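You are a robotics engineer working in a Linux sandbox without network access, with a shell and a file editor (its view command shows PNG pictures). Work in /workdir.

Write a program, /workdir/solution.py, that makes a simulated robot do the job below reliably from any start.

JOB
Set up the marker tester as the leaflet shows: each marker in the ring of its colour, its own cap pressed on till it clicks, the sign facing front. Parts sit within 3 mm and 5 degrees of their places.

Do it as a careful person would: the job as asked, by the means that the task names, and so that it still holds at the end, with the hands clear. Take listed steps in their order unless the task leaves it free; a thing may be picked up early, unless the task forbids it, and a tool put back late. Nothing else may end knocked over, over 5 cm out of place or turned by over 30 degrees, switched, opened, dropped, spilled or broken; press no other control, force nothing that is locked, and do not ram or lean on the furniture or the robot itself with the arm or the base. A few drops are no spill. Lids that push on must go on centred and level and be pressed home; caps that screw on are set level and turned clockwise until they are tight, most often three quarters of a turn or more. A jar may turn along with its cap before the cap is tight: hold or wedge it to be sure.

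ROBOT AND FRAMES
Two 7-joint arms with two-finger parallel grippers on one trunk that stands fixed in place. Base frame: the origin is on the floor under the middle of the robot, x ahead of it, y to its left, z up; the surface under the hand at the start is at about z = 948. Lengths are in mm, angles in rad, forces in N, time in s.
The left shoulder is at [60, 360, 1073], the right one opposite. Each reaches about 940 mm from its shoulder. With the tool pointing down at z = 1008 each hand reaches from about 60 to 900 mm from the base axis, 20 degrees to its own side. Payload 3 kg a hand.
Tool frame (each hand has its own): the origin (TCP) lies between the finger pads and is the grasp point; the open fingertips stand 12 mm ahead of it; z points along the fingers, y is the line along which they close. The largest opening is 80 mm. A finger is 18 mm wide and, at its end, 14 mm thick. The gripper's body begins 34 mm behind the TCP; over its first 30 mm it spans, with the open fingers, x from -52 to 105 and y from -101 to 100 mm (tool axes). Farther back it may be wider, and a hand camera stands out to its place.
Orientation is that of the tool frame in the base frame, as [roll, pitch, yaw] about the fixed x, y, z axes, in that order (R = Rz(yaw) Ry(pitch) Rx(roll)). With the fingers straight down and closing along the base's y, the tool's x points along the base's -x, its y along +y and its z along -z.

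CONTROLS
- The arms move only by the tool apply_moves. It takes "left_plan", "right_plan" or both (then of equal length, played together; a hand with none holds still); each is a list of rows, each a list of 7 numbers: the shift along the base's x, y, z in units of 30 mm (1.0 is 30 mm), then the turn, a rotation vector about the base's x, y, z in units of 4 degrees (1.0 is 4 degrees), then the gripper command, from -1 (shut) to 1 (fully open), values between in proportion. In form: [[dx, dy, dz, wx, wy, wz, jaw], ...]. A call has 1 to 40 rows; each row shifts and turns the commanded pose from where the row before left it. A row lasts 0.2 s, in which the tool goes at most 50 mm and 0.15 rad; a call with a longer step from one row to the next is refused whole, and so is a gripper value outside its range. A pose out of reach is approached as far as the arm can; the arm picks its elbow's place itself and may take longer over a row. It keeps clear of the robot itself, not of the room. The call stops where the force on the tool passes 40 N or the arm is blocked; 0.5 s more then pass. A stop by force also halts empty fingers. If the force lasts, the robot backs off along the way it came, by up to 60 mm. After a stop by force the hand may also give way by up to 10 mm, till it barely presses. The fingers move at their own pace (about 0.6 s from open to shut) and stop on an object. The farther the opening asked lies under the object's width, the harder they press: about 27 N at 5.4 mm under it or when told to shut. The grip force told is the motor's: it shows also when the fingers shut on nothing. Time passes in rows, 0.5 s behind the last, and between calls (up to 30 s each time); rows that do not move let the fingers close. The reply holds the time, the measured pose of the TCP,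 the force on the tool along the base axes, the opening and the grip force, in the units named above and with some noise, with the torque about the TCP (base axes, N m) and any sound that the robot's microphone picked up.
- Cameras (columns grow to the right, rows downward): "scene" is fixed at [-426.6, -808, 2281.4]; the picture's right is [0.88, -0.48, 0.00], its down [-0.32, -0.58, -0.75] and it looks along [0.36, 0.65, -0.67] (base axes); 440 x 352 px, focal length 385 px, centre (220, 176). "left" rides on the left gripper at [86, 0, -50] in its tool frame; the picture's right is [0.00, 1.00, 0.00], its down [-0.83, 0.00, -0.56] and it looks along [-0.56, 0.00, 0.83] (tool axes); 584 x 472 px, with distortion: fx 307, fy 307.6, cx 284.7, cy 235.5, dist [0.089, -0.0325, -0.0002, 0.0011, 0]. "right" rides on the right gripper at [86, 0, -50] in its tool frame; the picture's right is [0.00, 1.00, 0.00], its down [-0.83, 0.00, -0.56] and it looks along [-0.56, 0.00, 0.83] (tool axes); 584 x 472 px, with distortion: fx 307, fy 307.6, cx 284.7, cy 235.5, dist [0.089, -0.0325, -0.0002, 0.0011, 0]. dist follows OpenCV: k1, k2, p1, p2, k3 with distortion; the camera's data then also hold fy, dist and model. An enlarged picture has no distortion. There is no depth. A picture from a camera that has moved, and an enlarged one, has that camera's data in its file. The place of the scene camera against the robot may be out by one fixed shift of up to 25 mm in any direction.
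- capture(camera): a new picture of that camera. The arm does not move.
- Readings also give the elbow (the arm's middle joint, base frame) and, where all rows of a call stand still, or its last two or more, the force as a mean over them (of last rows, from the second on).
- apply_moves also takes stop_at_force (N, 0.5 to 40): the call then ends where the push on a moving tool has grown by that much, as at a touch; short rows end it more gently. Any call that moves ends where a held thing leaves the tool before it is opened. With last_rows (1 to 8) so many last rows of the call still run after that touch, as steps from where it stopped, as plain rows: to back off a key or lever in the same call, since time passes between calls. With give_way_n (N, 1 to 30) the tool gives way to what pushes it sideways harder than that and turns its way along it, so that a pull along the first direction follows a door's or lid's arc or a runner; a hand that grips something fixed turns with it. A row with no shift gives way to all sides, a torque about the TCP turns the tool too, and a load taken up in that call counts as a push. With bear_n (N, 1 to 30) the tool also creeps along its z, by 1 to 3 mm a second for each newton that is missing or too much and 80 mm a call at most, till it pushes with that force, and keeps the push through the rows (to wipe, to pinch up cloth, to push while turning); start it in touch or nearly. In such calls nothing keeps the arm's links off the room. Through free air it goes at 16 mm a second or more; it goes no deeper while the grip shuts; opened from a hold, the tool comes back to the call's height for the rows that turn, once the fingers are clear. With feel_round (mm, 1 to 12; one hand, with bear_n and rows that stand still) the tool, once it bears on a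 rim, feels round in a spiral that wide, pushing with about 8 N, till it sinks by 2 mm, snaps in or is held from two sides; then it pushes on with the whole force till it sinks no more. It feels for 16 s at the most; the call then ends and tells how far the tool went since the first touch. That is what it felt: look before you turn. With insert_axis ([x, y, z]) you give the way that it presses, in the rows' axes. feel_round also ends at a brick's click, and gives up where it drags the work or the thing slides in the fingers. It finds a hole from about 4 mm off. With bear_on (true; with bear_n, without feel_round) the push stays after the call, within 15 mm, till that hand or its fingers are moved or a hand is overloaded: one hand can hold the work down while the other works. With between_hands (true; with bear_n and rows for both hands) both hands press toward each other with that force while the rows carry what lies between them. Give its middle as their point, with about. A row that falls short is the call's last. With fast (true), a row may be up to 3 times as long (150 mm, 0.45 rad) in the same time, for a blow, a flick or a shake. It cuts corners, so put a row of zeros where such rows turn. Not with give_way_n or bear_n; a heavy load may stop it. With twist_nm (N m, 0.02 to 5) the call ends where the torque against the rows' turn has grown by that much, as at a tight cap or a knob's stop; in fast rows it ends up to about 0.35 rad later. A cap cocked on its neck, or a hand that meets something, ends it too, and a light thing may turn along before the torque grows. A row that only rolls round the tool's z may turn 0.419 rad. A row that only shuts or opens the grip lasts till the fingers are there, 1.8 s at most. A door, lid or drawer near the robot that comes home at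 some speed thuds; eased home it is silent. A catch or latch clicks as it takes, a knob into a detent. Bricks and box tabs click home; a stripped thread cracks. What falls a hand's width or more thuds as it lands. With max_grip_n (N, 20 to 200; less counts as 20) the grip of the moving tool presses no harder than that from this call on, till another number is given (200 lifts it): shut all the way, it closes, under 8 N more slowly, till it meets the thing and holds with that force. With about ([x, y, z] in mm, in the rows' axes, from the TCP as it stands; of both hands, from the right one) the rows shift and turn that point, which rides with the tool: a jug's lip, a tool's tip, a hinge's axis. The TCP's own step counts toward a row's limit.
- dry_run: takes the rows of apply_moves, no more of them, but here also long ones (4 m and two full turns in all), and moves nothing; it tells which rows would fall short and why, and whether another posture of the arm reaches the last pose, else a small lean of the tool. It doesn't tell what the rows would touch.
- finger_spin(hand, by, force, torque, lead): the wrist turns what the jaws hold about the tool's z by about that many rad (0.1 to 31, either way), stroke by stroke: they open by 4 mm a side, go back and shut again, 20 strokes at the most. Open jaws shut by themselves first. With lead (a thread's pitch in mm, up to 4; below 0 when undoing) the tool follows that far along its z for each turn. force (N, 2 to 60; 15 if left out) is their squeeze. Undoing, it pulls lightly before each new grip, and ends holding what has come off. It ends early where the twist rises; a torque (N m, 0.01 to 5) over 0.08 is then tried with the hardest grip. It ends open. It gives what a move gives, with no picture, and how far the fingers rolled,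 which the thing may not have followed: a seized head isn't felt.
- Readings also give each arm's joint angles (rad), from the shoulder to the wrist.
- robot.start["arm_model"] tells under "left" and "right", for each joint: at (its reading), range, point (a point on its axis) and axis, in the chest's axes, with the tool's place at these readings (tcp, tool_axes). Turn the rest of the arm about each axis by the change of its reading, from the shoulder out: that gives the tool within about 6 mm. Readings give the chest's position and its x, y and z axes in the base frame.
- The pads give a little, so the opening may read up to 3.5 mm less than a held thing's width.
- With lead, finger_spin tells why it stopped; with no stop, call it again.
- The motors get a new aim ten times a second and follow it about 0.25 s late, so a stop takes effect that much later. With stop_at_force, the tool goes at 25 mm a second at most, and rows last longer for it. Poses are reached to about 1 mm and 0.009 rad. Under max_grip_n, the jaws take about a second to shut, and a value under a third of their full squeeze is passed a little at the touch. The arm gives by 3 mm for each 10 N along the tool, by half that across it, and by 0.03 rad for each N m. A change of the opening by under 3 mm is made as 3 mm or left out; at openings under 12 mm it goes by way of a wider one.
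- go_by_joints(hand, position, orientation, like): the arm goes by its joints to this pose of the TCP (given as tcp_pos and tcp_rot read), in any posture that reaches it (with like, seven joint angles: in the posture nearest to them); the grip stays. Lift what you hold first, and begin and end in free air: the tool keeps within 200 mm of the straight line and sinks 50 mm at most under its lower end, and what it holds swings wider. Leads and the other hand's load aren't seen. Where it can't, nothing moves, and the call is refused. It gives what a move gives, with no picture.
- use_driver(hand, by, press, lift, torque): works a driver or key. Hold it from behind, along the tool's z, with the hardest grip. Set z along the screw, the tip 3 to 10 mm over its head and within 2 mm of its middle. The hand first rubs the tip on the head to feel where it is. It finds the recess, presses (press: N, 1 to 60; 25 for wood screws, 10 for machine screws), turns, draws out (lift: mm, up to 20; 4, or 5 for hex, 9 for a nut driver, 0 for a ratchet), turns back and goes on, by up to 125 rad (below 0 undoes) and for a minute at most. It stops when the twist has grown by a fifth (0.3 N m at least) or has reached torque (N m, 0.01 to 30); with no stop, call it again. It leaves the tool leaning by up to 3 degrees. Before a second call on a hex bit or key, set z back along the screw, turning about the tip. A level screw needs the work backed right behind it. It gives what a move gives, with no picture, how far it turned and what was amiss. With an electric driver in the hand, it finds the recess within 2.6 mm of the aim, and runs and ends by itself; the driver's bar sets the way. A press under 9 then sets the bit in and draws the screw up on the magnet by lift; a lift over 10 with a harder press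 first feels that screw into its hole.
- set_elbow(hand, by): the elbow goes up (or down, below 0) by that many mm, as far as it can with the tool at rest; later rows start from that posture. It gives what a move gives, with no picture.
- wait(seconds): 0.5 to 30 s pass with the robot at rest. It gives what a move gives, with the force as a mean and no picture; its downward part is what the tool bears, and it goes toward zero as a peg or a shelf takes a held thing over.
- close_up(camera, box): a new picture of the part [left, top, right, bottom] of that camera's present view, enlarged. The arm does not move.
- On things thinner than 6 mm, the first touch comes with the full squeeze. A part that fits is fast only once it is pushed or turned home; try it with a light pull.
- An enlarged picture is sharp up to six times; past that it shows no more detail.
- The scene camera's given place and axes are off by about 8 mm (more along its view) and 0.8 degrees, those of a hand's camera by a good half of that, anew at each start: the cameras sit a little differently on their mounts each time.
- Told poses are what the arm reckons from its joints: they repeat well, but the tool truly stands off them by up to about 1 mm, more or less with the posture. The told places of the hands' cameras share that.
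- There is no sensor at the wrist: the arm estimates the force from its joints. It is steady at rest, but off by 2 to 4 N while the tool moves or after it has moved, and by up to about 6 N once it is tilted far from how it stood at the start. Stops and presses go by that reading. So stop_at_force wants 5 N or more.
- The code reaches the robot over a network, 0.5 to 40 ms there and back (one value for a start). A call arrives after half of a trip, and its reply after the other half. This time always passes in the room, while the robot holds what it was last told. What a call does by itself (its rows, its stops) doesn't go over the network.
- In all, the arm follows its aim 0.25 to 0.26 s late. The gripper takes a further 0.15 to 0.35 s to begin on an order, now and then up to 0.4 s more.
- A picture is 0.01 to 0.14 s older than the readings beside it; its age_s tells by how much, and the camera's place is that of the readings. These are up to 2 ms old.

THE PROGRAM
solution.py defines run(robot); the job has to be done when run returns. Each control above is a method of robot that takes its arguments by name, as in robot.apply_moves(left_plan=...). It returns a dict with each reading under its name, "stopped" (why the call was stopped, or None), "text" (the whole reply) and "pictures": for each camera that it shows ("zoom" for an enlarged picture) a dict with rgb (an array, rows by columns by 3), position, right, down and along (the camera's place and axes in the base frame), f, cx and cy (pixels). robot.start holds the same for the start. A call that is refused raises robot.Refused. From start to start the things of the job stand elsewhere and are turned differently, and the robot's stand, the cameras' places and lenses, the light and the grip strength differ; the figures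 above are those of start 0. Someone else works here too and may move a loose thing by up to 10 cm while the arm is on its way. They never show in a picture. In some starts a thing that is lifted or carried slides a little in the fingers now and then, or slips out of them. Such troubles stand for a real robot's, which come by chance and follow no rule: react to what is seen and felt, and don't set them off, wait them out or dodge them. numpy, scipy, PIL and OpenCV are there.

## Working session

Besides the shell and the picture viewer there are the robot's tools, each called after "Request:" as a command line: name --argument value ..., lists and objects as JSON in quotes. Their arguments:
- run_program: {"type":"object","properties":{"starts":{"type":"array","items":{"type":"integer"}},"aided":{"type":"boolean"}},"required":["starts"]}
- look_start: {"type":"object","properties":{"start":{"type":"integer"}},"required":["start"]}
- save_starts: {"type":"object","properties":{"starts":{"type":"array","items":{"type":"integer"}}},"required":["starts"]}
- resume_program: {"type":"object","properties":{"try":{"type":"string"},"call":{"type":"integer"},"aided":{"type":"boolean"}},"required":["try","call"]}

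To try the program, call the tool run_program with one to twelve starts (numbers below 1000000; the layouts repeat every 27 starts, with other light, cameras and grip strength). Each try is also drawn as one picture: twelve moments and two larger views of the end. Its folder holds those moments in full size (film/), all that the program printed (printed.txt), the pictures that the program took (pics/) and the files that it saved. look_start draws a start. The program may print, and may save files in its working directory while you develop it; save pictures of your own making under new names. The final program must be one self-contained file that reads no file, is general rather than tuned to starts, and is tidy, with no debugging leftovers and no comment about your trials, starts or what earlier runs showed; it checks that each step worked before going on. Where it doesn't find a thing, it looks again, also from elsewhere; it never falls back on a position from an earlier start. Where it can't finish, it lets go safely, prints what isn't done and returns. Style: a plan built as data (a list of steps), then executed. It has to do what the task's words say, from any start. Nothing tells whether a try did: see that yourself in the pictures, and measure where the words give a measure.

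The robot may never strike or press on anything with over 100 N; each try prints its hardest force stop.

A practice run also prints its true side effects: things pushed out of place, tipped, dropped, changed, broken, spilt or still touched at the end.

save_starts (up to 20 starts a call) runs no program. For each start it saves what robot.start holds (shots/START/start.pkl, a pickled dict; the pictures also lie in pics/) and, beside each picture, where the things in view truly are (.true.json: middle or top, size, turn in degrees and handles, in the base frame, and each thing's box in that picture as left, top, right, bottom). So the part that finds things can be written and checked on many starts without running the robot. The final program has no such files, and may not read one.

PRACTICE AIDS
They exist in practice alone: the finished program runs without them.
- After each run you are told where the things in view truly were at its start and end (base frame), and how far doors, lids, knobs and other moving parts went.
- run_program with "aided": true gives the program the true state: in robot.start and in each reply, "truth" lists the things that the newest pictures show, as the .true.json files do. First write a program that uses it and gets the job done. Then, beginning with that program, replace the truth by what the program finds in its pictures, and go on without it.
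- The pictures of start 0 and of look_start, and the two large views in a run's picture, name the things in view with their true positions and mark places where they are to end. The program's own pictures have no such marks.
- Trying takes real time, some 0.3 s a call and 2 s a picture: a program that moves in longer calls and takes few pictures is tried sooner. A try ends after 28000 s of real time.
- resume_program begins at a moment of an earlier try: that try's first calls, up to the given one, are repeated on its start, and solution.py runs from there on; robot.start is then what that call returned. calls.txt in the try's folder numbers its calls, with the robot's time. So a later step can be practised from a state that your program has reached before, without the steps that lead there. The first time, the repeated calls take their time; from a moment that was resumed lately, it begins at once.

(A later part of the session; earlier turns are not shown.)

```bash
cd /workdir && cat dev/p4.py
```

```text
# ---------------------------------------------------------------- handling

MOST_TRIES = 8
MARKER_HOVERS = (70.0, 58.0)    # held so high, a marker neither hides its ring nor, if it has slid, touches the stand


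def surroundings(part, margin=8):
    """Points that frame a part in a picture."""
    return (part.pose(part.shape.surface)[:, None] + margin * grid(*3 * [(-1, 1)])).reshape(-1, 3)


def choose_transfer(bench, part):
    """Straight to the part's place if that is easy, else to a free spot; if it is boxed in, a neighbour goes first."""
    direct = bench.plan_transfer(part, final=True)
    if direct and (direct.cost < 12 or part.shape is SIGN):
        return direct
    if part.shape is not SIGN:
        relay = bench.plan_transfer(part, final=False) or bench.plan_transfer(part, final=False, tight=True)
        if direct and not (relay and relay.cost + 6 < direct.cost):
            return direct
        if relay and relay.cost < 30:
            return relay
        gaps = {other: np.linalg.norm((other.middle - part.middle)[:2]) for other in bench.parts.values()
                if other.known and not other.done and other is not part and other.shape is not SIGN}
        for other in sorted(gaps, key=gaps.get):
            if gaps[other] < 90 and (clearing := bench.plan_transfer(other, final=False)):
                return clearing
        if relay:
            return relay
    part.known = False
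    raise Trouble(f"there is no room to take the {part}")


def take(bench, transfer):
    """Comes down on a part, after a last look at it, and shuts the fingers on it."""
    part, hand, grip = transfer.part, transfer.hand, transfer.grip
    pick, opening = grip.tools[transfer.choice], grip.openings[transfer.choice]
    hand.open(min(opening, hand.opening))
    bench.go(hand, pick.raised(APPROACH))
    hand.open(opening)
    if part.shape is not SIGN:
        before = part.pose
        if not bench.confirm(part, [hand.picture(surroundings(part))]):
            raise Trouble(f"the {part} is no longer where it was")
        pick = part.pose @ before.inverse() @ pick
        if hand.clearance(batch([pick]), bench.cloud(part), bench.ground(part.middle) - 50, opening)[0] < -0.5:
            raise Trouble(f"the {part} has shifted too close to something")
    hand.follow([pick.raised(APPROACH)], within=1)
    if not hand.feel(pick) and hand.pose.p[2] > pick.p[2] + 0.7:
        hand.feel(pick)
    if hand.pose.p[2] > pick.p[2] + 2.5:
        part.known = False
        raise Trouble(f"the hand met something on its way down to the {part}")
    hand.grip(part, pick, grip.hold, grip.width)


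def let_go(hand):
    if hand.held and hand.held.shape is not SIGN:
        hand.held.pose = settled(hand.held.pose)
    hand.open(min(max(hand.reading("opening"), 11) + 13, 80))
    hand.rise(APPROACH)


def set_down(bench, hand, place):
    bench.go(hand, place.raised(APPROACH))
    hand.feel(place.raised(-1.2))
    let_go(hand)


def sight_held_rod(bench, hand):
    """Measures in one picture how the rod sits in the fingers and where it has to go. Gives that goal."""
    part, goal = hand.held, bench.goal(hand.held)
    if part.shape is MARKER:
        seat = Part(MARKER, part.colour, pose=goal.raised(HOLE_DEPTH))
        bodies = [(lathe([(0, RING_OUTSIDE)], 64), part.colour)]
    else:
        seat = bench.parts[MARKER, part.ring]
        bodies = seat.bodies
    view = hand.picture(np.vstack([surroundings(part), seat.pose(bodies[0][0])]))
    pose = fit_held_rod(view, part, view.tool @ hand.hold)
    if not pose:
        raise Trouble(f"the {part} is not seen in the fingers")
    hand.hold, part.pose = view.tool.inverse() @ pose, pose
    found = fit([view], bodies, seat.pose, np.array([1, 1, 0.5, 0.5, 0.5, 0.01]), (4, 2, 1, 0.5), bench.in_sight(seat))
    if found.quality < 0.35:
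        seat.known = seat.done = bench.stand_known = False
        raise Trouble(f"the place for the {part} is not where it was")
    return Pose((found.pose @ seat.pose.inverse() @ goal).p, goal.R)


def sight_held_sign(bench, hand):
    """Lets the other camera measure how the sign sits in the fingers, and where the slot is. Gives that goal."""
    slides = [(0, y, z, tip, 0, 0) for y, z, tip in grid((0, -7, 7), (0, -7, 7), (0, -5, 5))]
    pose, _ = bench.sight_sign(hand.held, bench.other[hand], hand.pose @ hand.hold, slides, alone=False)
    if not pose:
        raise Trouble("the sign is not seen in the fingers")
    hand.hold = hand.pose.inverse() @ pose
    return bench.goal(hand.held)


def hovering(bench, hand, place):
    """Where to hold a part while its place is measured: a marker as high as the reach and the camera's view allow."""
    for height in MARKER_HOVERS if hand.held.shape is MARKER else ():
        tool = place.raised(height)
        if hand.ease(tool) > 5 and hand.lens.shows(hand.pixels(bench.kit(RINGS[hand.held.ring]), tool), 20):
            return tool
    return place.raised(APPROACH)


def insert(bench, hand, place):
    """Lowers the held part into its place, as deep as it goes under a light touch."""
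    part = hand.held
    for attempt, aside in enumerate((0, 0, 1, -1, 0)):
        bench.go(hand, hovering(bench, hand, place), alone=not attempt)
        if part.shape is SIGN:
            place = sight_held_sign(bench, hand) @ Pose((aside, 0, 0)) @ hand.hold.inverse()
        else:
            goal = sight_held_rod(bench, hand)
            place = placing(place, hand.hold, goal.p + 2.5 * aside * unit(place.axis * (1, 1, 0)), UP)
        if bench.rate(hand, batch([place]), part.shape.width + 12, bench.cloud(part), bench.kit.p[2])[0] == np.inf:
            place, cost = bench.rate_places(hand, part, hand.pose, hand.hold, part.shape.width, final=True)
            if cost == np.inf:
                break
            continue
        hand.follow([place.raised(APPROACH)], within=0.7)
        part.clicked = False
        hand.feel(place.raised(-2))
        if part.clicked and part.shape is CAP or hand.pose.p[2] - place.p[2] < (10 if part.shape is CAP else 5):
            return
        hand.follow([place.raised(APPROACH)])
    part.ends_known = part.shape is not CAP
    raise Trouble(f"the {part} did not go into its place")


def finish_marker(bench, hand):
    """Lets go of a marker and looks whether it stays in its ring."""
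    marker = hand.held
    let_go(hand)
    marker.pose = bench.goal(marker)
    if not (bench.confirm(marker, [hand.picture(surroundings(marker))]) and bench.in_place(marker)):
        marker.known = False
        raise Trouble(f"the {marker} does not stand in its ring")
    marker.pose = bench.goal(marker)


def finish_cap(bench, hand):
    """Presses a cap home till it clicks, and lets go. One that stays silent time and again is left as it is."""
    cap = hand.held
    for force in (22, 28, 30):
        if not cap.clicked:
            hand.press_down(force)
    let_go(hand)
    cap.pose, cap.known = bench.goal(cap), cap.clicked
    if not cap.clicked and cap.troubles < MOST_TRIES // 2:
        raise Trouble(f"the {cap} did not click")


def finish_sign(bench, hand):
    """Lets go of the sign while it bears on a lip of its slot, which keeps it from leaning, and looks whether it did."""
    sign, middle = hand.held, hand.pose
    leans = [(2.5 * lean, 0, 0, 0, 1.6 * lean, 0) for lean in (-1.5, 1.5)]
    for attempt, way in enumerate(3 * (-3, 3)):
        if attempt:
            hand.play([middle])
            hand.open(0.0)
        hand.play([Pose(middle.p + share * way * bench.kit.R[:, 0], middle.R) for share in (1 / 3, 2 / 3, 1)])
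        hand.open(24.0)
        pose, _ = bench.sight_sign(sign, bench.other[hand], bench.goal(sign), leans, alone=False)
        sign.pose, sign.known = pose or sign.pose, bool(pose)
        if not sign.known or bench.in_place(sign):
            break
    hand.rise(APPROACH)
    if not (sign.known and bench.in_place(sign)):
        raise Trouble("the sign does not stand upright in its slot")


FINISH = {MARKER: finish_marker, CAP: finish_cap, SIGN: finish_sign}


def locate(bench, part):
    if not bench.stand_known:
        bench.recheck_stand()
    if not part.known:
        bench.find_sign(part) if part.shape is SIGN else bench.find(part)
    if not part.ends_known:
        bench.tell_ends(part)


def put_in_place(bench, part):
    """Takes a part to its place, on the way setting it down for a better grip where that is needed."""
    for _ in range(6):
        locate(bench, part)
        there = bench.in_place(part)
        if there and (part.shape is not CAP or part.clicked):
            return
        transfer = bench.plan_transfer(part, final=True) if there else choose_transfer(bench, part)
        if not transfer:
            break
        take(bench, transfer)
        if not there:
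            transfer.hand.rise(APPROACH)
            (insert if transfer.final else set_down)(bench, transfer.hand, transfer.place)
        if transfer.final:
            return FINISH[part.shape](bench, transfer.hand)
    raise Trouble(f"no good grip on the {part} was found")


def put_aside(bench, hand):
    """Sets a held part down: in its holder or on a free spot, or failing that right where the hand is."""
    part = hand.held
    try:
        if part.shape is SIGN:
            place = bench.holder @ hand.hold.inverse()
        else:
            place, cost = bench.rate_places(hand, part, hand.pose, hand.hold, hand.reading("opening"), final=False)
            if cost == np.inf:
                raise Trouble(f"there is no free spot for the {part}")
        set_down(bench, hand, place)
    except Trouble:
        for _ in range(3):
            if not hand.held or hand.feel(hand.pose.raised(-120)):
                break
        let_go(hand)
    part.known = False


def make_safe(bench):
    """Sets down whatever is still held and lifts the hands off the work."""
    for hand in bench.hands if bench.kit else ():
        try:
            if hand.held:
                put_aside(bench, hand)
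            elif hand.opening == 0:
                let_go(hand)
            elif hand.clearance(batch([hand.pose]), bench.cloud(), bench.kit.p[2], hand.reading("opening"))[0] < 8:
                hand.rise(25)
        except Exception as trouble:
            print("Trouble while making safe:", trouble)


def attempt(bench, action, *details):
    """Tells whether an action went through; if not, the hands are made safe."""
    try:
        action(bench, *details)
        return True
    except Exception as trouble:
        print("Trouble:", trouble)
        make_safe(bench)
        return False


# ---------------------------------------------------------------- the plan

def calibrate(bench):
    bench.find_stand()
    bench.calibrate()


def find_sign(bench):
    bench.find_sign(bench.parts[SIGN, None])


def survey(bench):
    """Finds the caps and the markers."""
    for shape, hand, area, wishes in ((CAP, bench.right, PEG_AREA, ((-50, 36), (15, 30))),
                                      (MARKER, bench.left, RACK_AREA, ((-50, 36), (-15, 50), (30, 30)))):
        views = [bench.look(hand, bench.kit(area), wish) for wish in wishes]
        parts = [part for part in bench.parts.values() if part.shape is shape]
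        for part in 2 * parts:
            if not part.known:
                bench.recognise(part, views, may_lean=False)
    for part in bench.parts.values():
        if not part.known:
            attempt(bench, Bench.find, part)
    bench.surveyed = True


def prepare(bench, action):
    return any(attempt(bench, action) for _ in range(3))


def place_all(bench, shape, rings):
    """Puts these parts in their places: a lost one first, else the nearest; one that failed twice waits for the others."""
    parts = [bench.parts[shape, ring] for ring in rings]
    while waiting := [part for part in parts if not part.done]:
        part = min(waiting, key=lambda part: (part.troubles // 2, part.known and 1 + part.middle[0]))
        if shape is CAP and not bench.parts[MARKER, part.ring].done:
            part = bench.parts[MARKER, part.ring]
        if part.troubles >= MOST_TRIES:
            return False
        part.done = attempt(bench, put_in_place, part)
        part.troubles += not part.done
    return True


PLAN = [(prepare, calibrate),
        (prepare, find_sign),
        (prepare, survey),
        (place_all, MARKER, ROWS[0]),
        (place_all, CAP, ROWS[0]),
        (place_all, MARKER, ROWS[1]),
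        (place_all, CAP, ROWS[1]),
        (prepare, find_sign),
        (place_all, SIGN, [None])]


def run(robot):
    bench = Bench(robot)
    for step, *details in PLAN:
        if not step(bench, *details):
            break
    for hand in 2 * bench.hands:
        attempt(bench, Bench.park, hand)
    left = [str(part) for part in bench.parts.values() if not part.done or part.shape is CAP and not part.clicked]
    print("Not done: " + ", ".join(left) if left else "The marker tester is set up.")
```

```bash
cd /workdir && cat dev/dbg.py && for r in runs/029_*; do echo == $r; grep -nE "untangle|REFUSED|PRINT|stopped|go_by" $r/log.txt | cut -c1-220 | head -70; done
```

```text
# ================================================================ DEV ONLY
import pickle as _pk, time as _tm, traceback as _tb, functools as _ft
np.set_printoptions(precision=1, suppress=True, linewidth=200)
_S = dict(n=0, f=0, truth=[], t0=_tm.time(), bench=None, quiet=0)
def _log(*a):
    b = _S['bench']; t = max(h.reply['time'] for h in b.hands) if b else 0
    with open('log.txt', 'a') as fh: _print('[%5.0f %4.0f]' % (t, _tm.time() - _S['t0']), *a, file=fh)
_print = print
class _Abort(BaseException): pass
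def print(*a):
    _log('PRINT', *a); _print(*a, flush=True); _S['quiet'] += 1
    if a and a[0].startswith('Trouble') and not isinstance(a[-1], Trouble): _log(_tb.format_exc())
    if _S['quiet'] > 10: raise _Abort()
def _near(p, name):
    c = [t for t in _S['truth'] if name in t['name'] and 'centre' in t and (name != 'marker' or t['name'] == 'tester marker')]
    if not c: return ''
    t = min(c, key=lambda t: np.linalg.norm(np.array(t['centre']) - p))
    return 'err %s (tilt %s yaw %s)' % (p - np.array(t['centre']), t['tilt'], t['yaw'] + 90)
def _pp(part):
    if not part.pose: return f'{part}: none'
    mid = part.pose((0, 0, 63.5)) if part.shape is MARKER else part.middle
    return '%s at %s tilt %.1f head %.0f %s' % (part, mid, np.degrees(np.arccos(np.clip(part.pose.axis[2], -1, 1))), heading(part.pose.axis), _near(mid, part.shape.name))
class _Robot:
    def __init__(s, r): s.r = r; s.start = r.start; s.Refused = r.Refused; s.n = 0; s.e = {}; s.p = {}
    def __getattr__(s, k):
        def call(**kw):
            if _tm.time() - _S['t0'] > 4500: raise _Abort()
            try: r = getattr(s.r, k)(**kw); s.n += 1
            except s.Refused as e: _log('   REFUSED', k, str(e)[:300]); raise
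            if k == 'go_by_joints': _log('    like', np.round(kw['like'], 2).tolist(), r['text'][:140].replace('\n', ' '))
            if k in ('capture', 'close_up') and r.get('truth'): _S['truth'] = r['truth']
            if r.get('heard'): _log('   heard', r['heard'], 'call', s.n)
            if r.get('stopped'): _log('   stopped:', r['stopped'][:110], 'call', s.n)
            if k in ('set_elbow', 'go_by_joints'): _log('   ', k, kw['hand'], 'q', r[kw['hand'] + '_joint angles'], 'elbow', s.e.get(kw['hand']), '->', r[kw['hand'] + '_elbow'], 'tcp moved %.1f' % np.linalg.norm(np.subtract(r[kw['hand'] + '_tcp_pos'], s.p[kw['hand']])))
            if k == 'apply_moves' and _S.get('trace'):
                h = 'left' if 'left_plan' in kw else 'right'; H = getattr(_S['bench'], h); T = Pose(r[h + '_tcp_pos'], Rotation.from_euler('xyz', r[h + '_tcp_rot']).as_matrix())
                _log('      mv', s.n, h, len(kw[h + '_plan']), _tp(T), 'q', r[h + '_joint angles'], 'elbow', r[h + '_elbow'], 'bend %.0f' % H.posture(T)[3])
            for h in ('left', 'right'):
                if h + '_elbow' in r: s.e[h] = r[h + '_elbow']; s.p[h] = r[h + '_tcp_pos']
            if k == 'dry_run' and 'fall short' in r['text']: _log('   dry:', r['text'][:200])
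            return r
        return call
_pic = Hand.picture
def _picture(self, points=None):
    v = _pic(self, points); _S['n'] += 1; v.n = _S['n']
    _pk.dump(dict(picture=v.picture, mount=self.mount, gain=self.gain, tool=(v.tool.p, v.tool.R), opening=v.opening, side=self.side, truth=_S['truth']), open('v%03d.pkl' % v.n, 'wb'))
    return v
Hand.picture = _picture
_fit = fit
def fit(views, bodies, guess, spread, reaches=(5, 2.5, 1.2, 0.7), usable=None, start=None):
    r = _fit(views, bodies, guess, spread, reaches, usable, start); _S['f'] += 1
    ims = []
    for v in views:
        im = np.ascontiguousarray(np.clip(v.rgb * 1.4, 0, 255).astype(np.uint8)[:, :, ::-1])
        ev = np.vstack([c for c, _ in bodies])
        for colour, pts, nrm in silhouette(v, bodies, r.pose, np.linalg.norm(np.ptp(ev, axis=0)) / 60):
            if not len(pts): continue
            P = r.pose(pts); px = v.project(P); keep = usable(v, P) if usable else np.ones(len(P), bool)
            found, good = find_edges(v, P, nrm, colour, reaches[-1])
            gap = abs(dot(px - found, nrm) / (v.scale(P) + 1.3))
            for q, k, g, d in zip(px, keep, good, gap):
                if abs(q).max() < 5000: cv2.circle(im, tuple(np.rint(q * 16).astype(int)), 18, (255, 0, 255) if not k else (0, 255, 0) if g and d < .5 else (0, 0, 255), -1, cv2.LINE_AA, 4)
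        cv2.putText(im, 'f%d v%d %s q%.2f' % (_S['f'], getattr(v, 'n', 0), bodies[0][1], r.quality), (4, 16), 0, .55, (0, 255, 255), 1)
        ims.append(cv2.resize(im, (584, 472)))
    cv2.imwrite('f%03d.jpg' % _S['f'], np.hstack(ims))
    d = guess.inverse() @ r.pose
    _log('      fit f%d v%s %s q%.2f m%.2f shift %s turn %s' % (_S['f'], [getattr(v, 'n', 0) for v in views], bodies[0][1], r.quality, r.misfit, d.p, turn_vector(d.R)))
    return r
def _wrap(owner, name, after=None, before=None):
    f = owner[name] if isinstance(owner, dict) else getattr(owner, name)
    @_ft.wraps(f)
    def g(*a, **k):
        if before: _log(name, before(*a, **k))
        r = f(*a, **k)
        if after: _log('  ', name, '->', after(r, *a, **k))
        return r
    owner.__setitem__(name, g) if isinstance(owner, dict) else setattr(owner, name, g)
def _tp(T): return '%s az %.0f tilt %.0f' % (T.p, heading(-T.R[:, 0]), np.degrees(np.arcsin(-T.R[2, 0])))
_G = globals()
_wrap(Bench, 'calibrate', lambda r, b: 'kit %s yaw %.2f L %s R %s gains %s %s %s' % (b.kit.p, heading(b.kit.R[:, 0]), np.round(b.left.mount, 2).tolist(), np.round(b.right.mount, 2).tolist(), np.round(b.left.gain, 2).tolist(), np.round(b.right.gain, 2).tolist(), [b.parts[CAP, i].colour for i in range(6)]))
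_wrap(Bench, 'track_stand', lambda r, b, *a: '%s kit %s yaw %.2f truth %s' % (r, np.round(b.kit.p, 2).tolist(), heading(b.kit.R[:, 0]), [(t['centre'], t['yaw']) for t in _S['truth'] if 'wooden' in t['name']]))
_wrap(Bench, 'find_stand', lambda r, b: (b.kit.p, heading(b.kit.R[:, 0])))
_wrap(Bench, 'accept', lambda r, b, part, *a, **k: (r, _pp(part)))
_wrap(Bench, 'find', lambda r, b, part: _pp(part), lambda b, part: str(part))
_wrap(Bench, 'find_sign', lambda r, b, part: _pp(part) + ' faces %.0f' % heading(-part.pose.R[:, 0]))
_wrap(Bench, 'tell_ends', lambda r, b, part: (part.ends_known, _pp(part)))
_wrap(Bench, 'sight_sign', lambda r, b, s, *a, **k: _pp(Part(SIGN, pose=r[0])))
_wrap(Bench, 'look', lambda r, b, h, *a, **k: 'v%d %s %s elbow %s dz %.0f q %s' % (r.n, h.side, _tp(h.pose), h.reading('elbow'), h.posture(h.pose)[0][2] - h.reading('elbow')[2], h.reading('joint angles')[:3]))
_wrap(_G, 'mouth_evidence', lambda r, *a: round(r, 2))
_wrap(_G, 'choose_transfer', lambda r, b, part: '%s final=%s %s cost %.1f open %.0f pick %s place %s' % (r.part, r.final, r.hand.side, r.cost, r.grip.openings[r.choice], _tp(r.grip.tools[r.choice]), _tp(r.place)))
_wrap(Hand, 'grip', lambda r, h, *a: 'opening %s at %s off %s q %s call %d' % (h.reading('opening'), h.pose.p, h.pose.p - a[1].p, h.reading('joint angles'), h.robot.n))
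_wrap(Hand, 'feel', lambda r, h, goal: 'touched=%s off %s F %s' % (r, h.pose.p - goal.p, h.reading('contact_force')))
_wrap(Hand, 'press_down', lambda r, h, f: 'at %s F %s' % (h.pose.p, h.reading('contact_force')))
_wrap(_G, 'sight_held_rod', lambda r, b, h: 'goal off %s held %s pad at %.1f' % (r.p - b.goal(h.held).p, _pp(h.held), h.hold.inverse()((0, 0, 3))[2]), lambda b, h: 'pad at %.1f' % h.hold.inverse()((0, 0, 3))[2])
_wrap(_G, 'put_in_place', lambda r, b, part: 'DONE ' + _pp(part), lambda b, part: '%s call %d' % (part, b.left.robot.n))
_wrap(Bench, 'find_sign', None, lambda b, s: _S.update(trace=b.surveyed))
_wrap(Bench, 'untangle', lambda r, b, h: '%s %s q %s' % (r, _tp(h.pose), h.reading('joint angles')), lambda b, h: '%s held %s %s q %s' % (h.side, h.held, _tp(h.pose), h.reading('joint angles')))
_init = Bench.__init__
def _binit(self, robot):
    _init(self, robot); _S['bench'] = self
Bench.__init__ = _binit
_run = run
def run(robot):
    try: _run(_Robot(robot))
    except _Abort: _print('ABORTED')
    except Exception as e: _log(_tb.format_exc()); _print('CRASH', repr(e))
== runs/029_start109
181:[  241  215]    stopped: stopped in row 5 (left hand): the held thing left the tool; the commanded pose is now the measured one call 194
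182:[  243  215] PRINT Trouble: the left hand was stopped on its way: stopped in row 5 (left hand): the held thing left the tool; the commanded pose is now the measured one
236:[  340  304] untangle right held None [ 746.4  102.9 1159.8] az 34 tilt 55 q [0.501, 0.522, 0.091, 1.518, -0.26, 0.14, 0.215]
238:[  340  306]     go_by_joints right q [0.508, 0.34, 0.178, 1.543, -0.183, 0.681, 0.141] elbow [257.0, -242.9, 1306.0] -> [212.0, -259.0, 1344.1] tcp moved 85.5
240:[  342  306]     go_by_joints right q [0.503, 0.382, 0.22, 1.363, -0.101, 1.054, 0.052] elbow [212.0, -259.0, 1344.1] -> [219.9, -251.0, 1335.9] tcp moved 28.8
241:[  343  306]    untangle -> None [ 636.2  102.7 1190. ] az 39 tilt 20 q [0.503, 0.382, 0.22, 1.363, -0.101, 1.054, 0.052]
267:[  425  375] PRINT Trouble: the blue cap is no longer where it was
270:[  425  375] untangle left held None [ 599.4  143.2 1022.7] az 164 tilt -45 q [0.199, 0.066, 0.017, 2.292, -1.607, -0.04, -1.574]
272:[  425  377]     go_by_joints left q [0.216, 0.005, 0.04, 2.353, -1.321, 0.061, -1.335] elbow [160.8, 338.2, 1383.0] -> [141.1, 338.8, 1389.1] tcp moved 15.4
274:[  427  377]     go_by_joints left q [0.241, -0.035, 0.068, 2.37, -1.075, 0.185, -1.052] elbow [141.1, 338.8, 1389.1] -> [128.1, 338.0, 1391.9] tcp moved 12.2
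276:[  428  378]     go_by_joints left q [0.265, -0.059, 0.093, 2.36, -0.799, 0.312, -0.789] elbow [128.1, 338.0, 1391.9] -> [119.0, 336.1, 1393.0] tcp moved 9.7
278:[  429  379]     go_by_joints left q [0.281, -0.066, 0.105, 2.325, -0.531, 0.424, -0.529] elbow [119.0, 336.1, 1393.0] -> [115.9, 335.3, 1393.9] tcp moved 7.1
280:[  430  379]     go_by_joints left q [0.288, -0.061, 0.106, 2.279, -0.258, 0.525, -0.267] elbow [115.9, 335.3, 1393.9] -> [118.0, 334.0, 1392.9] tcp moved 4.9
282:[  431  380]     go_by_joints left q [0.283, -0.047, 0.098, 2.234, 0.01, 0.609, -0.003] elbow [118.0, 334.0, 1392.9] -> [122.0, 334.0, 1393.1] tcp moved 1.1
283:[  432  380]    untangle -> None [ 599.6  143.4 1072.7] az -22 tilt 20 q [0.283, -0.047, 0.098, 2.234, 0.01, 0.609, -0.003]
309:[  508  476]    stopped: stopped in row 11 (left hand): the force on the tool changed by as much as was asked; the commanded pose now l call 338
319:[  541  496] untangle left held blue cap [ 595.6  240.6 1022.4] az 173 tilt -45 q [0.412, -0.003, -0.374, 2.344, -1.841, -0.066, -1.36]
321:[  541  499]     go_by_joints left q [0.421, -0.07, -0.351, 2.417, -1.539, 0.035, -1.148] elbow [141.0, 357.1, 1388.9] -> [122.0, 363.1, 1394.0] tcp moved 14.8
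323:[  543  500]     go_by_joints left q [0.305, -0.122, -0.185, 2.463, -1.227, 0.152, -0.922] elbow [122.0, 363.1, 1394.0] -> [105.0, 361.9, 1397.2] tcp moved 13.2
325:[  544  501]     go_by_joints left q [0.34, -0.15, -0.155, 2.459, -0.925, 0.302, -0.682] elbow [105.0, 361.9, 1397.2] -> [95.9, 361.1, 1397.8] tcp moved 9.0
327:[  545  503]     go_by_joints left q [0.257, -0.159, -0.033, 2.428, -0.607, 0.417, -0.456] elbow [95.9, 361.1, 1397.8] -> [91.0, 355.1, 1398.2] tcp moved 7.9
329:[  546  504]     go_by_joints left q [0.173, -0.154, 0.061, 2.384, -0.286, 0.517, -0.239] elbow [91.0, 355.1, 1398.2] -> [91.9, 349.0, 1398.1] tcp moved 3.3
331:[  547  506]     go_by_joints left q [0.182, -0.141, 0.037, 2.339, 0.01, 0.604, -0.01] elbow [91.9, 349.0, 1398.1] -> [96.0, 349.8, 1397.1] tcp moved 2.5
332:[  548  506]    untangle -> None [ 595.2  240.7 1073. ] az -13 tilt 19 q [0.182, -0.141, 0.037, 2.339, 0.01, 0.604, -0.01]
419:[  748  717] untangle left held orange cap [ 597.3  239.2 1022.3] az -177 tilt -40 q [0.307, -0.056, -0.197, 2.457, -1.19, 0.112, -1.841]
421:[  748  720]     go_by_joints left q [0.321, -0.105, -0.164, 2.468, -0.956, 0.22, -1.477] elbow [124.8, 355.8, 1393.0] -> [108.9, 358.1, 1396.0] tcp moved 17.6
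423:[  750  722]     go_by_joints left q [0.33, -0.134, -0.133, 2.45, -0.721, 0.323, -1.107] elbow [108.9, 358.1, 1396.0] -> [99.8, 358.1, 1397.1] tcp moved 14.4
425:[  751  723]     go_by_joints left q [0.23, -0.145, -0.003, 2.417, -0.469, 0.428, -0.744] elbow [99.8, 358.1, 1397.1] -> [95.1, 351.9, 1398.0] tcp moved 9.5
427:[  752  725]     go_by_joints left q [0.225, -0.145, 0.005, 2.377, -0.229, 0.515, -0.38] elbow [95.1, 351.9, 1398.0] -> [95.1, 351.2, 1398.1] tcp moved 6.3
429:[  753  726]     go_by_joints left q [0.122, -0.136, 0.098, 2.335, 0.021, 0.597, -0.012] elbow [95.1, 351.2, 1398.1] -> [97.0, 346.9, 1396.8] tcp moved 2.9
430:[  755  726]    untangle -> None [ 597.6  238.9 1072.9] az -13 tilt 20 q [0.122, -0.136, 0.098, 2.335, 0.021, 0.597, -0.012]
479:[  858  835] untangle left held None [ 619.9  138.  1021.1] az -12 tilt 30 q [0.358, 0.063, 0.003, 2.323, -0.298, 0.248, 0.419]
481:[  858  836]     go_by_joints left q [0.349, 0.009, 0.03, 2.25, -0.157, 0.44, 0.213] elbow [155.9, 324.0, 1383.1] -> [139.0, 328.0, 1388.1] tcp moved 37.6
483:[  859  837]     go_by_joints left q [0.344, 0.016, 0.033, 2.162, -0.005, 0.62, 0.005] elbow [139.0, 328.0, 1388.1] -> [140.9, 328.0, 1387.9] tcp moved 12.1
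484:[  860  837]    untangle -> None [ 620.3  137.9 1070.8] az -22 tilt 20 q [0.344, 0.016, 0.033, 2.162, -0.005, 0.62, 0.005]
492:[  877  849] untangle left held red cap [ 597.1  143.7 1021.9] az 167 tilt -45 q [0.29, 0.049, -0.058, 2.314, -1.56, 0.005, -1.573]
494:[  877  852]     go_by_joints left q [0.311, -0.016, -0.03, 2.368, -1.251, 0.119, -1.269] elbow [154.9, 337.0, 1385.1] -> [134.1, 338.6, 1390.0] tcp moved 18.6
496:[  879  853]     go_by_joints left q [0.339, -0.056, 0.002, 2.374, -0.934, 0.267, -0.949] elbow [134.1, 338.6, 1390.0] -> [121.0, 338.0, 1393.0] tcp moved 13.2
498:[  880  854]     go_by_joints left q [0.358, -0.068, 0.026, 2.34, -0.632, 0.403, -0.63] elbow [121.0, 338.0, 1393.0] -> [116.1, 337.1, 1394.0] tcp moved 10.2
500:[  881  856]     go_by_joints left q [0.365, -0.066, 0.031, 2.293, -0.314, 0.51, -0.316] elbow [116.1, 337.1, 1394.0] -> [116.1, 336.2, 1394.1] tcp moved 5.9
502:[  882  857]    stopped: stopped (left hand): the held thing left the tool; the commanded pose is now the measured one call 582
503:[  882  857]     go_by_joints left q [0.365, -0.066, 0.031, 2.295, -0.312, 0.508, -0.318] elbow [116.1, 336.2, 1394.1] -> [116.1, 336.2, 1394.1] tcp moved 0.2
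504:[  883  857] PRINT Trouble: the red cap slipped out of the fingers
539:[  946  923] untangle left held red cap [ 597.6  235.3 1022.5] az -170 tilt -40 q [0.01, -0.065, 0.157, 2.443, -1.15, 0.237, -1.724]
541:[  946  926]     go_by_joints left q [0.03, -0.113, 0.178, 2.443, -0.867, 0.332, -1.292] elbow [121.0, 345.9, 1394.2] -> [104.0, 344.1, 1396.0] tcp moved 21.7
543:[  948  928]     go_by_joints left q [0.047, -0.138, 0.19, 2.414, -0.557, 0.433, -0.88] elbow [104.0, 344.1, 1396.0] -> [95.9, 343.0, 1397.0] tcp moved 16.1
545:[  950  930]     go_by_joints left q [0.051, -0.145, 0.192, 2.377, -0.253, 0.513, -0.457] elbow [95.9, 343.0, 1397.0] -> [94.2, 343.0, 1397.0] tcp moved 9.0
547:[  951  931]    stopped: stopped (left hand): the held thing left the tool; the commanded pose is now the measured one call 626
548:[  951  931]     go_by_joints left q [0.047, -0.141, 0.19, 2.358, -0.148, 0.546, -0.29] elbow [94.2, 343.0, 1397.0] -> [95.0, 343.0, 1396.9] tcp moved 2.4
549:[  952  931] PRINT Trouble: the red cap slipped out of the fingers
592:[ 1020  991] untangle left held red cap [ 602.1  142.4 1022.1] az 167 tilt -45 q [0.182, 0.063, 0.052, 2.293, -1.59, 0.009, -1.546]
594:[ 1020  994]     go_by_joints left q [0.197, 0.01, 0.073, 2.342, -1.319, 0.103, -1.304] elbow [159.9, 337.0, 1382.9] -> [143.0, 337.0, 1388.1] tcp moved 14.9
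596:[ 1021  996]     go_by_joints left q [0.222, -0.03, 0.098, 2.36, -1.052, 0.213, -1.047] elbow [143.0, 337.0, 1388.1] -> [129.0, 336.0, 1390.9] tcp moved 13.2
598:[ 1022  998]     go_by_joints left q [0.244, -0.052, 0.119, 2.346, -0.784, 0.335, -0.789] elbow [129.0, 336.0, 1390.9] -> [121.2, 335.0, 1392.9] tcp moved 9.9
600:[ 1023  999]     go_by_joints left q [0.258, -0.058, 0.133, 2.309, -0.534, 0.442, -0.511] elbow [121.2, 335.0, 1392.9] -> [118.7, 333.0, 1393.0] tcp moved 7.0
602:[ 1024 1001]     go_by_joints left q [0.262, -0.051, 0.133, 2.267, -0.274, 0.531, -0.25] elbow [118.7, 333.0, 1393.0] -> [121.1, 332.1, 1392.9] tcp moved 4.0
604:[ 1026 1002]     go_by_joints left q [0.258, -0.037, 0.122, 2.222, 0.005, 0.618, -0.009] elbow [121.1, 332.1, 1392.9] -> [125.1, 331.9, 1392.1] tcp moved 1.5
605:[ 1027 1002]    untangle -> None [ 601.7  142.3 1072.4] az -22 tilt 19 q [0.258, -0.037, 0.122, 2.222, 0.005, 0.618, -0.009]
641:[ 1078 1053] untangle right held sign [ 691.3 -120.2 1166.6] az -1 tilt 75 q [1.304, 0.368, -0.78, 2.073, 0.969, -0.545, -0.457]
643:[ 1078 1056]     go_by_joints right q [1.11, 0.058, -0.632, 2.101, 0.77, -0.152, -0.339] elbow [160.0, -212.9, 1347.1] -> [141.1, -306.0, 1385.0] tcp moved 47.1
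645:[ 1080 1058]     go_by_joints right q [1.052, -0.019, -0.688, 1.946, 0.468, 0.422, -0.222] elbow [141.1, -306.0, 1385.0] -> [134.0, -335.9, 1389.9] tcp moved 35.2
647:[ 1081 1061]     go_by_joints right q [0.614, 0.061, -0.291, 1.682, 0.236, 0.864, -0.117] elbow [134.0, -335.9, 1389.9] -> [154.0, -323.1, 1383.9] tcp moved 20.5
649:[ 1083 1063]     go_by_joints right q [0.298, 0.175, 0.072, 1.424, -0.017, 1.197, 0.009] elbow [154.0, -323.1, 1383.9] -> [188.0, -314.1, 1370.0] tcp moved 7.6
650:[ 1084 1063]    untangle -> None [ 691.3 -120.4 1277. ] az 21 tilt 20 q [0.298, 0.175, 0.072, 1.424, -0.017, 1.197, 0.009]
690:[ 1133 1124] PRINT The marker tester is set up.
== runs/029_start115
200:[  236  199] PRINT Trouble: the purple cap is no longer where it was
231:[  275  224] untangle left held purple cap [ 592.5  -17.6 1021.7] az 155 tilt -45 q [0.862, 0.234, -0.379, 2.155, -1.101, -0.037, -1.946]
233:[  275  227]     go_by_joints left q [0.731, 0.166, -0.182, 2.168, -0.86, 0.143, -1.442] elbow [179.0, 268.1, 1362.9] -> [168.2, 283.1, 1371.0] tcp moved 21.6
235:[  276  228]     go_by_joints left q [0.658, 0.134, -0.054, 2.131, -0.586, 0.332, -0.951] elbow [168.2, 283.1, 1371.0] -> [161.1, 288.0, 1375.0] tcp moved 15.8
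237:[  278  230]     go_by_joints left q [0.52, 0.138, 0.112, 2.056, -0.328, 0.513, -0.452] elbow [161.1, 288.0, 1375.0] -> [164.0, 290.0, 1375.1] tcp moved 9.5
239:[  279  231]     go_by_joints left q [0.394, 0.162, 0.23, 1.974, -0.059, 0.668, 0.035] elbow [164.0, 290.0, 1375.1] -> [173.1, 292.9, 1372.0] tcp moved 3.2
240:[  281  231]    untangle -> None [ 592.3  -17.5 1071.7] az -36 tilt 20 q [0.394, 0.162, 0.23, 1.974, -0.059, 0.668, 0.035]
262:[  334  286]    stopped: stopped in row 11 (right hand): the force on the tool changed by as much as was asked; the commanded pose now  call 250
413:[  608  564] PRINT Trouble: the green cap is no longer where it was
447:[  666  622]    stopped: stopped in row 11 (right hand): the force on the tool changed by as much as was asked; the commanded pose now  call 466
454:[  676  631] untangle right held None [ 700.7  -46.8 1138.7] az 29 tilt 66 q [0.454, 0.262, -0.086, 2.084, -0.374, -0.377, 0.318]
456:[  676  633]     go_by_joints right q [0.337, 0.161, 0.093, 1.986, -0.328, 0.11, 0.267] elbow [207.8, -296.1, 1357.2] -> [181.9, -309.1, 1371.9] tcp moved 27.5
458:[  678  634]     go_by_joints right q [0.316, 0.18, 0.157, 1.768, -0.175, 0.604, 0.136] elbow [181.9, -309.1, 1371.9] -> [185.9, -305.1, 1368.9] tcp moved 16.9
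460:[  679  634]     go_by_joints right q [0.298, 0.284, 0.185, 1.503, -0.061, 1.007, 0.035] elbow [185.9, -305.1, 1368.9] -> [214.9, -297.1, 1353.1] tcp moved 5.8
461:[  681  634]    untangle -> None [ 700.7  -46.2 1188.9] az 26 tilt 20 q [0.298, 0.284, 0.185, 1.503, -0.061, 1.007, 0.035]
498:[  750  700] untangle right held sign [ 689.4 -271.6 1165.7] az -1 tilt 55 q [0.267, -0.044, -0.234, 2.206, -1.005, 0.033, 1.03]
500:[  750  703]     go_by_joints right q [0.328, -0.11, -0.202, 2.133, -0.789, 0.332, 0.799] elbow [129.2, -361.0, 1392.2] -> [107.9, -361.0, 1396.0] tcp moved 48.2
502:[  751  705]     go_by_joints right q [0.239, -0.103, -0.059, 1.979, -0.499, 0.641, 0.518] elbow [107.9, -361.0, 1396.0] -> [109.0, -353.0, 1396.2] tcp moved 34.3
504:[  752  706]     go_by_joints right q [0.26, -0.047, -0.077, 1.791, -0.251, 0.913, 0.262] elbow [109.0, -353.0, 1396.2] -> [127.0, -349.0, 1392.9] tcp moved 20.7
506:[  754  708]     go_by_joints right q [0.241, 0.035, -0.103, 1.611, -0.002, 1.147, 0.003] elbow [127.0, -349.0, 1392.9] -> [152.0, -346.1, 1386.0] tcp moved 7.3
507:[  755  708]    untangle -> None [ 689.8 -271.5 1276.2] az 8 tilt 20 q [0.241, 0.035, -0.103, 1.611, -0.002, 1.147, 0.003]
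542:[  799  763] PRINT The marker tester is set up.
== runs/029_start121
178:[  256  217] untangle left held purple cap [ 596.2  240.7 1023.5] az 178 tilt -45 q [0.307, -0.031, -0.243, 2.389, -1.682, 0.019, -1.449]
180:[  256  219]     go_by_joints left q [0.323, -0.089, -0.222, 2.443, -1.389, 0.11, -1.232] elbow [133.0, 358.0, 1391.1] -> [115.2, 360.8, 1395.0] tcp moved 15.3
182:[  257  220]     go_by_joints left q [0.344, -0.131, -0.192, 2.461, -1.136, 0.225, -0.962] elbow [115.2, 360.8, 1395.0] -> [102.0, 362.0, 1397.1] tcp moved 12.7
184:[  258  221]     go_by_joints left q [0.257, -0.152, -0.059, 2.454, -0.834, 0.333, -0.735] elbow [102.0, 362.0, 1397.1] -> [94.0, 356.0, 1397.9] tcp moved 9.1
186:[  260  223]     go_by_joints left q [0.279, -0.157, -0.052, 2.417, -0.553, 0.443, -0.49] elbow [94.0, 356.0, 1397.9] -> [92.0, 355.0, 1398.0] tcp moved 7.8
188:[  261  224]     go_by_joints left q [0.182, -0.15, 0.051, 2.374, -0.269, 0.529, -0.248] elbow [92.0, 355.0, 1398.0] -> [93.0, 349.9, 1398.0] tcp moved 3.9
190:[  262  225]     go_by_joints left q [0.188, -0.138, 0.03, 2.334, 0.01, 0.609, -0.014] elbow [93.0, 349.9, 1398.0] -> [97.0, 349.8, 1397.1] tcp moved 1.7
191:[  263  225]    untangle -> None [ 596.3  240.2 1073.6] az -13 tilt 19 q [0.188, -0.138, 0.03, 2.334, 0.01, 0.609, -0.014]
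243:[  368  330]    stopped: stopped in row 11 (left hand): the force on the tool changed by as much as was asked; the commanded pose now l call 264
254:[  406  354] untangle left held blue cap [ 598.2  245.6 1023.2] az 166 tilt -45 q [0.278, -0.033, -0.145, 2.62, -0.321, -0.241, -2.909]
255:[  406  355]    REFUSED go_by_joints it found no way there; nothing moved
256:[  406  355]    untangle -> None [ 598.2  245.6 1023.2] az 166 tilt -45 q [0.278, -0.033, -0.145, 2.62, -0.321, -0.241, -2.909]
301:[  488  445]    stopped: stopped in row 11 (left hand): the force on the tool changed by as much as was asked; the commanded pose now l call 347
309:[  495  450] untangle left held None [ 704.   213.  1093.7] az -19 tilt 50 q [2.386, -0.211, -2.203, 2.234, -0.372, -0.075, 0.133]
311:[  495  452]     go_by_joints left q [2.152, 0.164, -1.957, 2.356, -0.269, 0.007, 0.063] elbow [188.9, 389.9, 1372.0] -> [111.9, 300.1, 1389.8] tcp moved 53.4
313:[  497  453]     go_by_joints left q [1.485, -0.581, -1.223, 2.377, -0.211, 0.269, 0.044] elbow [111.9, 300.1, 1389.8] -> [123.8, 515.9, 1352.1] tcp moved 45.7
315:[  499  454]     go_by_joints left q [1.325, -0.599, -1.038, 2.37, -0.188, 0.483, 0.061] elbow [123.8, 515.9, 1352.1] -> [93.8, 516.9, 1358.2] tcp moved 37.1
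317:[  500  455]     go_by_joints left q [1.056, -0.518, -0.759, 2.365, -0.073, 0.618, -0.002] elbow [93.8, 516.9, 1358.2] -> [58.0, 479.0, 1376.9] tcp moved 29.1
319:[  501  455]     go_by_joints left q [0.782, -0.466, -0.48, 2.342, -0.028, 0.74, -0.009] elbow [58.0, 479.0, 1376.9] -> [33.0, 441.1, 1388.1] tcp moved 20.3
321:[  503  456]     go_by_joints left q [0.482, -0.429, -0.183, 2.302, 0.019, 0.852, -0.028] elbow [33.0, 441.1, 1388.1] -> [16.0, 400.1, 1394.0] tcp moved 12.7
323:[  504  457]     go_by_joints left q [0.171, -0.407, 0.112, 2.257, 0.063, 0.948, -0.049] elbow [16.0, 400.1, 1394.0] -> [8.8, 359.0, 1396.0] tcp moved 4.2
324:[  505  457]    untangle -> None [ 534.   213.6 1203.3] az -17 tilt 20 q [0.171, -0.407, 0.112, 2.257, 0.063, 0.948, -0.049]
420:[  689  645] untangle right held sign [ 689.6 -121.5 1167.7] az -2 tilt 75 q [-1.016, 0.298, 1.489, 2.061, -2.147, 0.625, 2.058]
422:[  689  649]     go_by_joints right q [-0.871, 0.169, 1.368, 2.028, -1.841, 0.73, 1.765] elbow [181.9, -401.0, 1372.8] -> [166.9, -361.0, 1382.1] tcp moved 13.4
424:[  691  651]     go_by_joints right q [-0.581, 0.099, 1.08, 1.969, -1.522, 0.77, 1.485] elbow [166.9, -361.0, 1382.1] -> [159.1, -338.1, 1383.8] tcp moved 11.1
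426:[  692  652]     go_by_joints right q [-0.405, 0.099, 0.913, 1.895, -1.216, 0.826, 1.18] elbow [159.1, -338.1, 1383.8] -> [160.0, -332.0, 1382.2] tcp moved 9.2
428:[  693  654]     go_by_joints right q [-0.243, 0.106, 0.745, 1.817, -0.923, 0.878, 0.894] elbow [160.0, -332.0, 1382.2] -> [165.2, -327.9, 1381.1] tcp moved 6.8
430:[  694  656]     go_by_joints right q [-0.056, 0.119, 0.534, 1.733, -0.621, 0.934, 0.602] elbow [165.2, -327.9, 1381.1] -> [169.9, -324.0, 1378.1] tcp moved 5.5
432:[  695  657]     go_by_joints right q [0.101, 0.131, 0.33, 1.667, -0.321, 0.981, 0.304] elbow [169.9, -324.0, 1378.1] -> [174.8, -321.1, 1376.1] tcp moved 3.1
434:[  696  659]     go_by_joints right q [0.267, 0.15, 0.105, 1.607, -0.024, 1.044, 0.016] elbow [174.8, -321.1, 1376.1] -> [182.1, -318.0, 1372.7] tcp moved 1.0
435:[  697  659]    untangle -> None [ 689.7 -121.2 1217.7] az 21 tilt 20 q [0.267, 0.15, 0.105, 1.607, -0.024, 1.044, 0.016]
514:[  754  733] PRINT The marker tester is set up.
```

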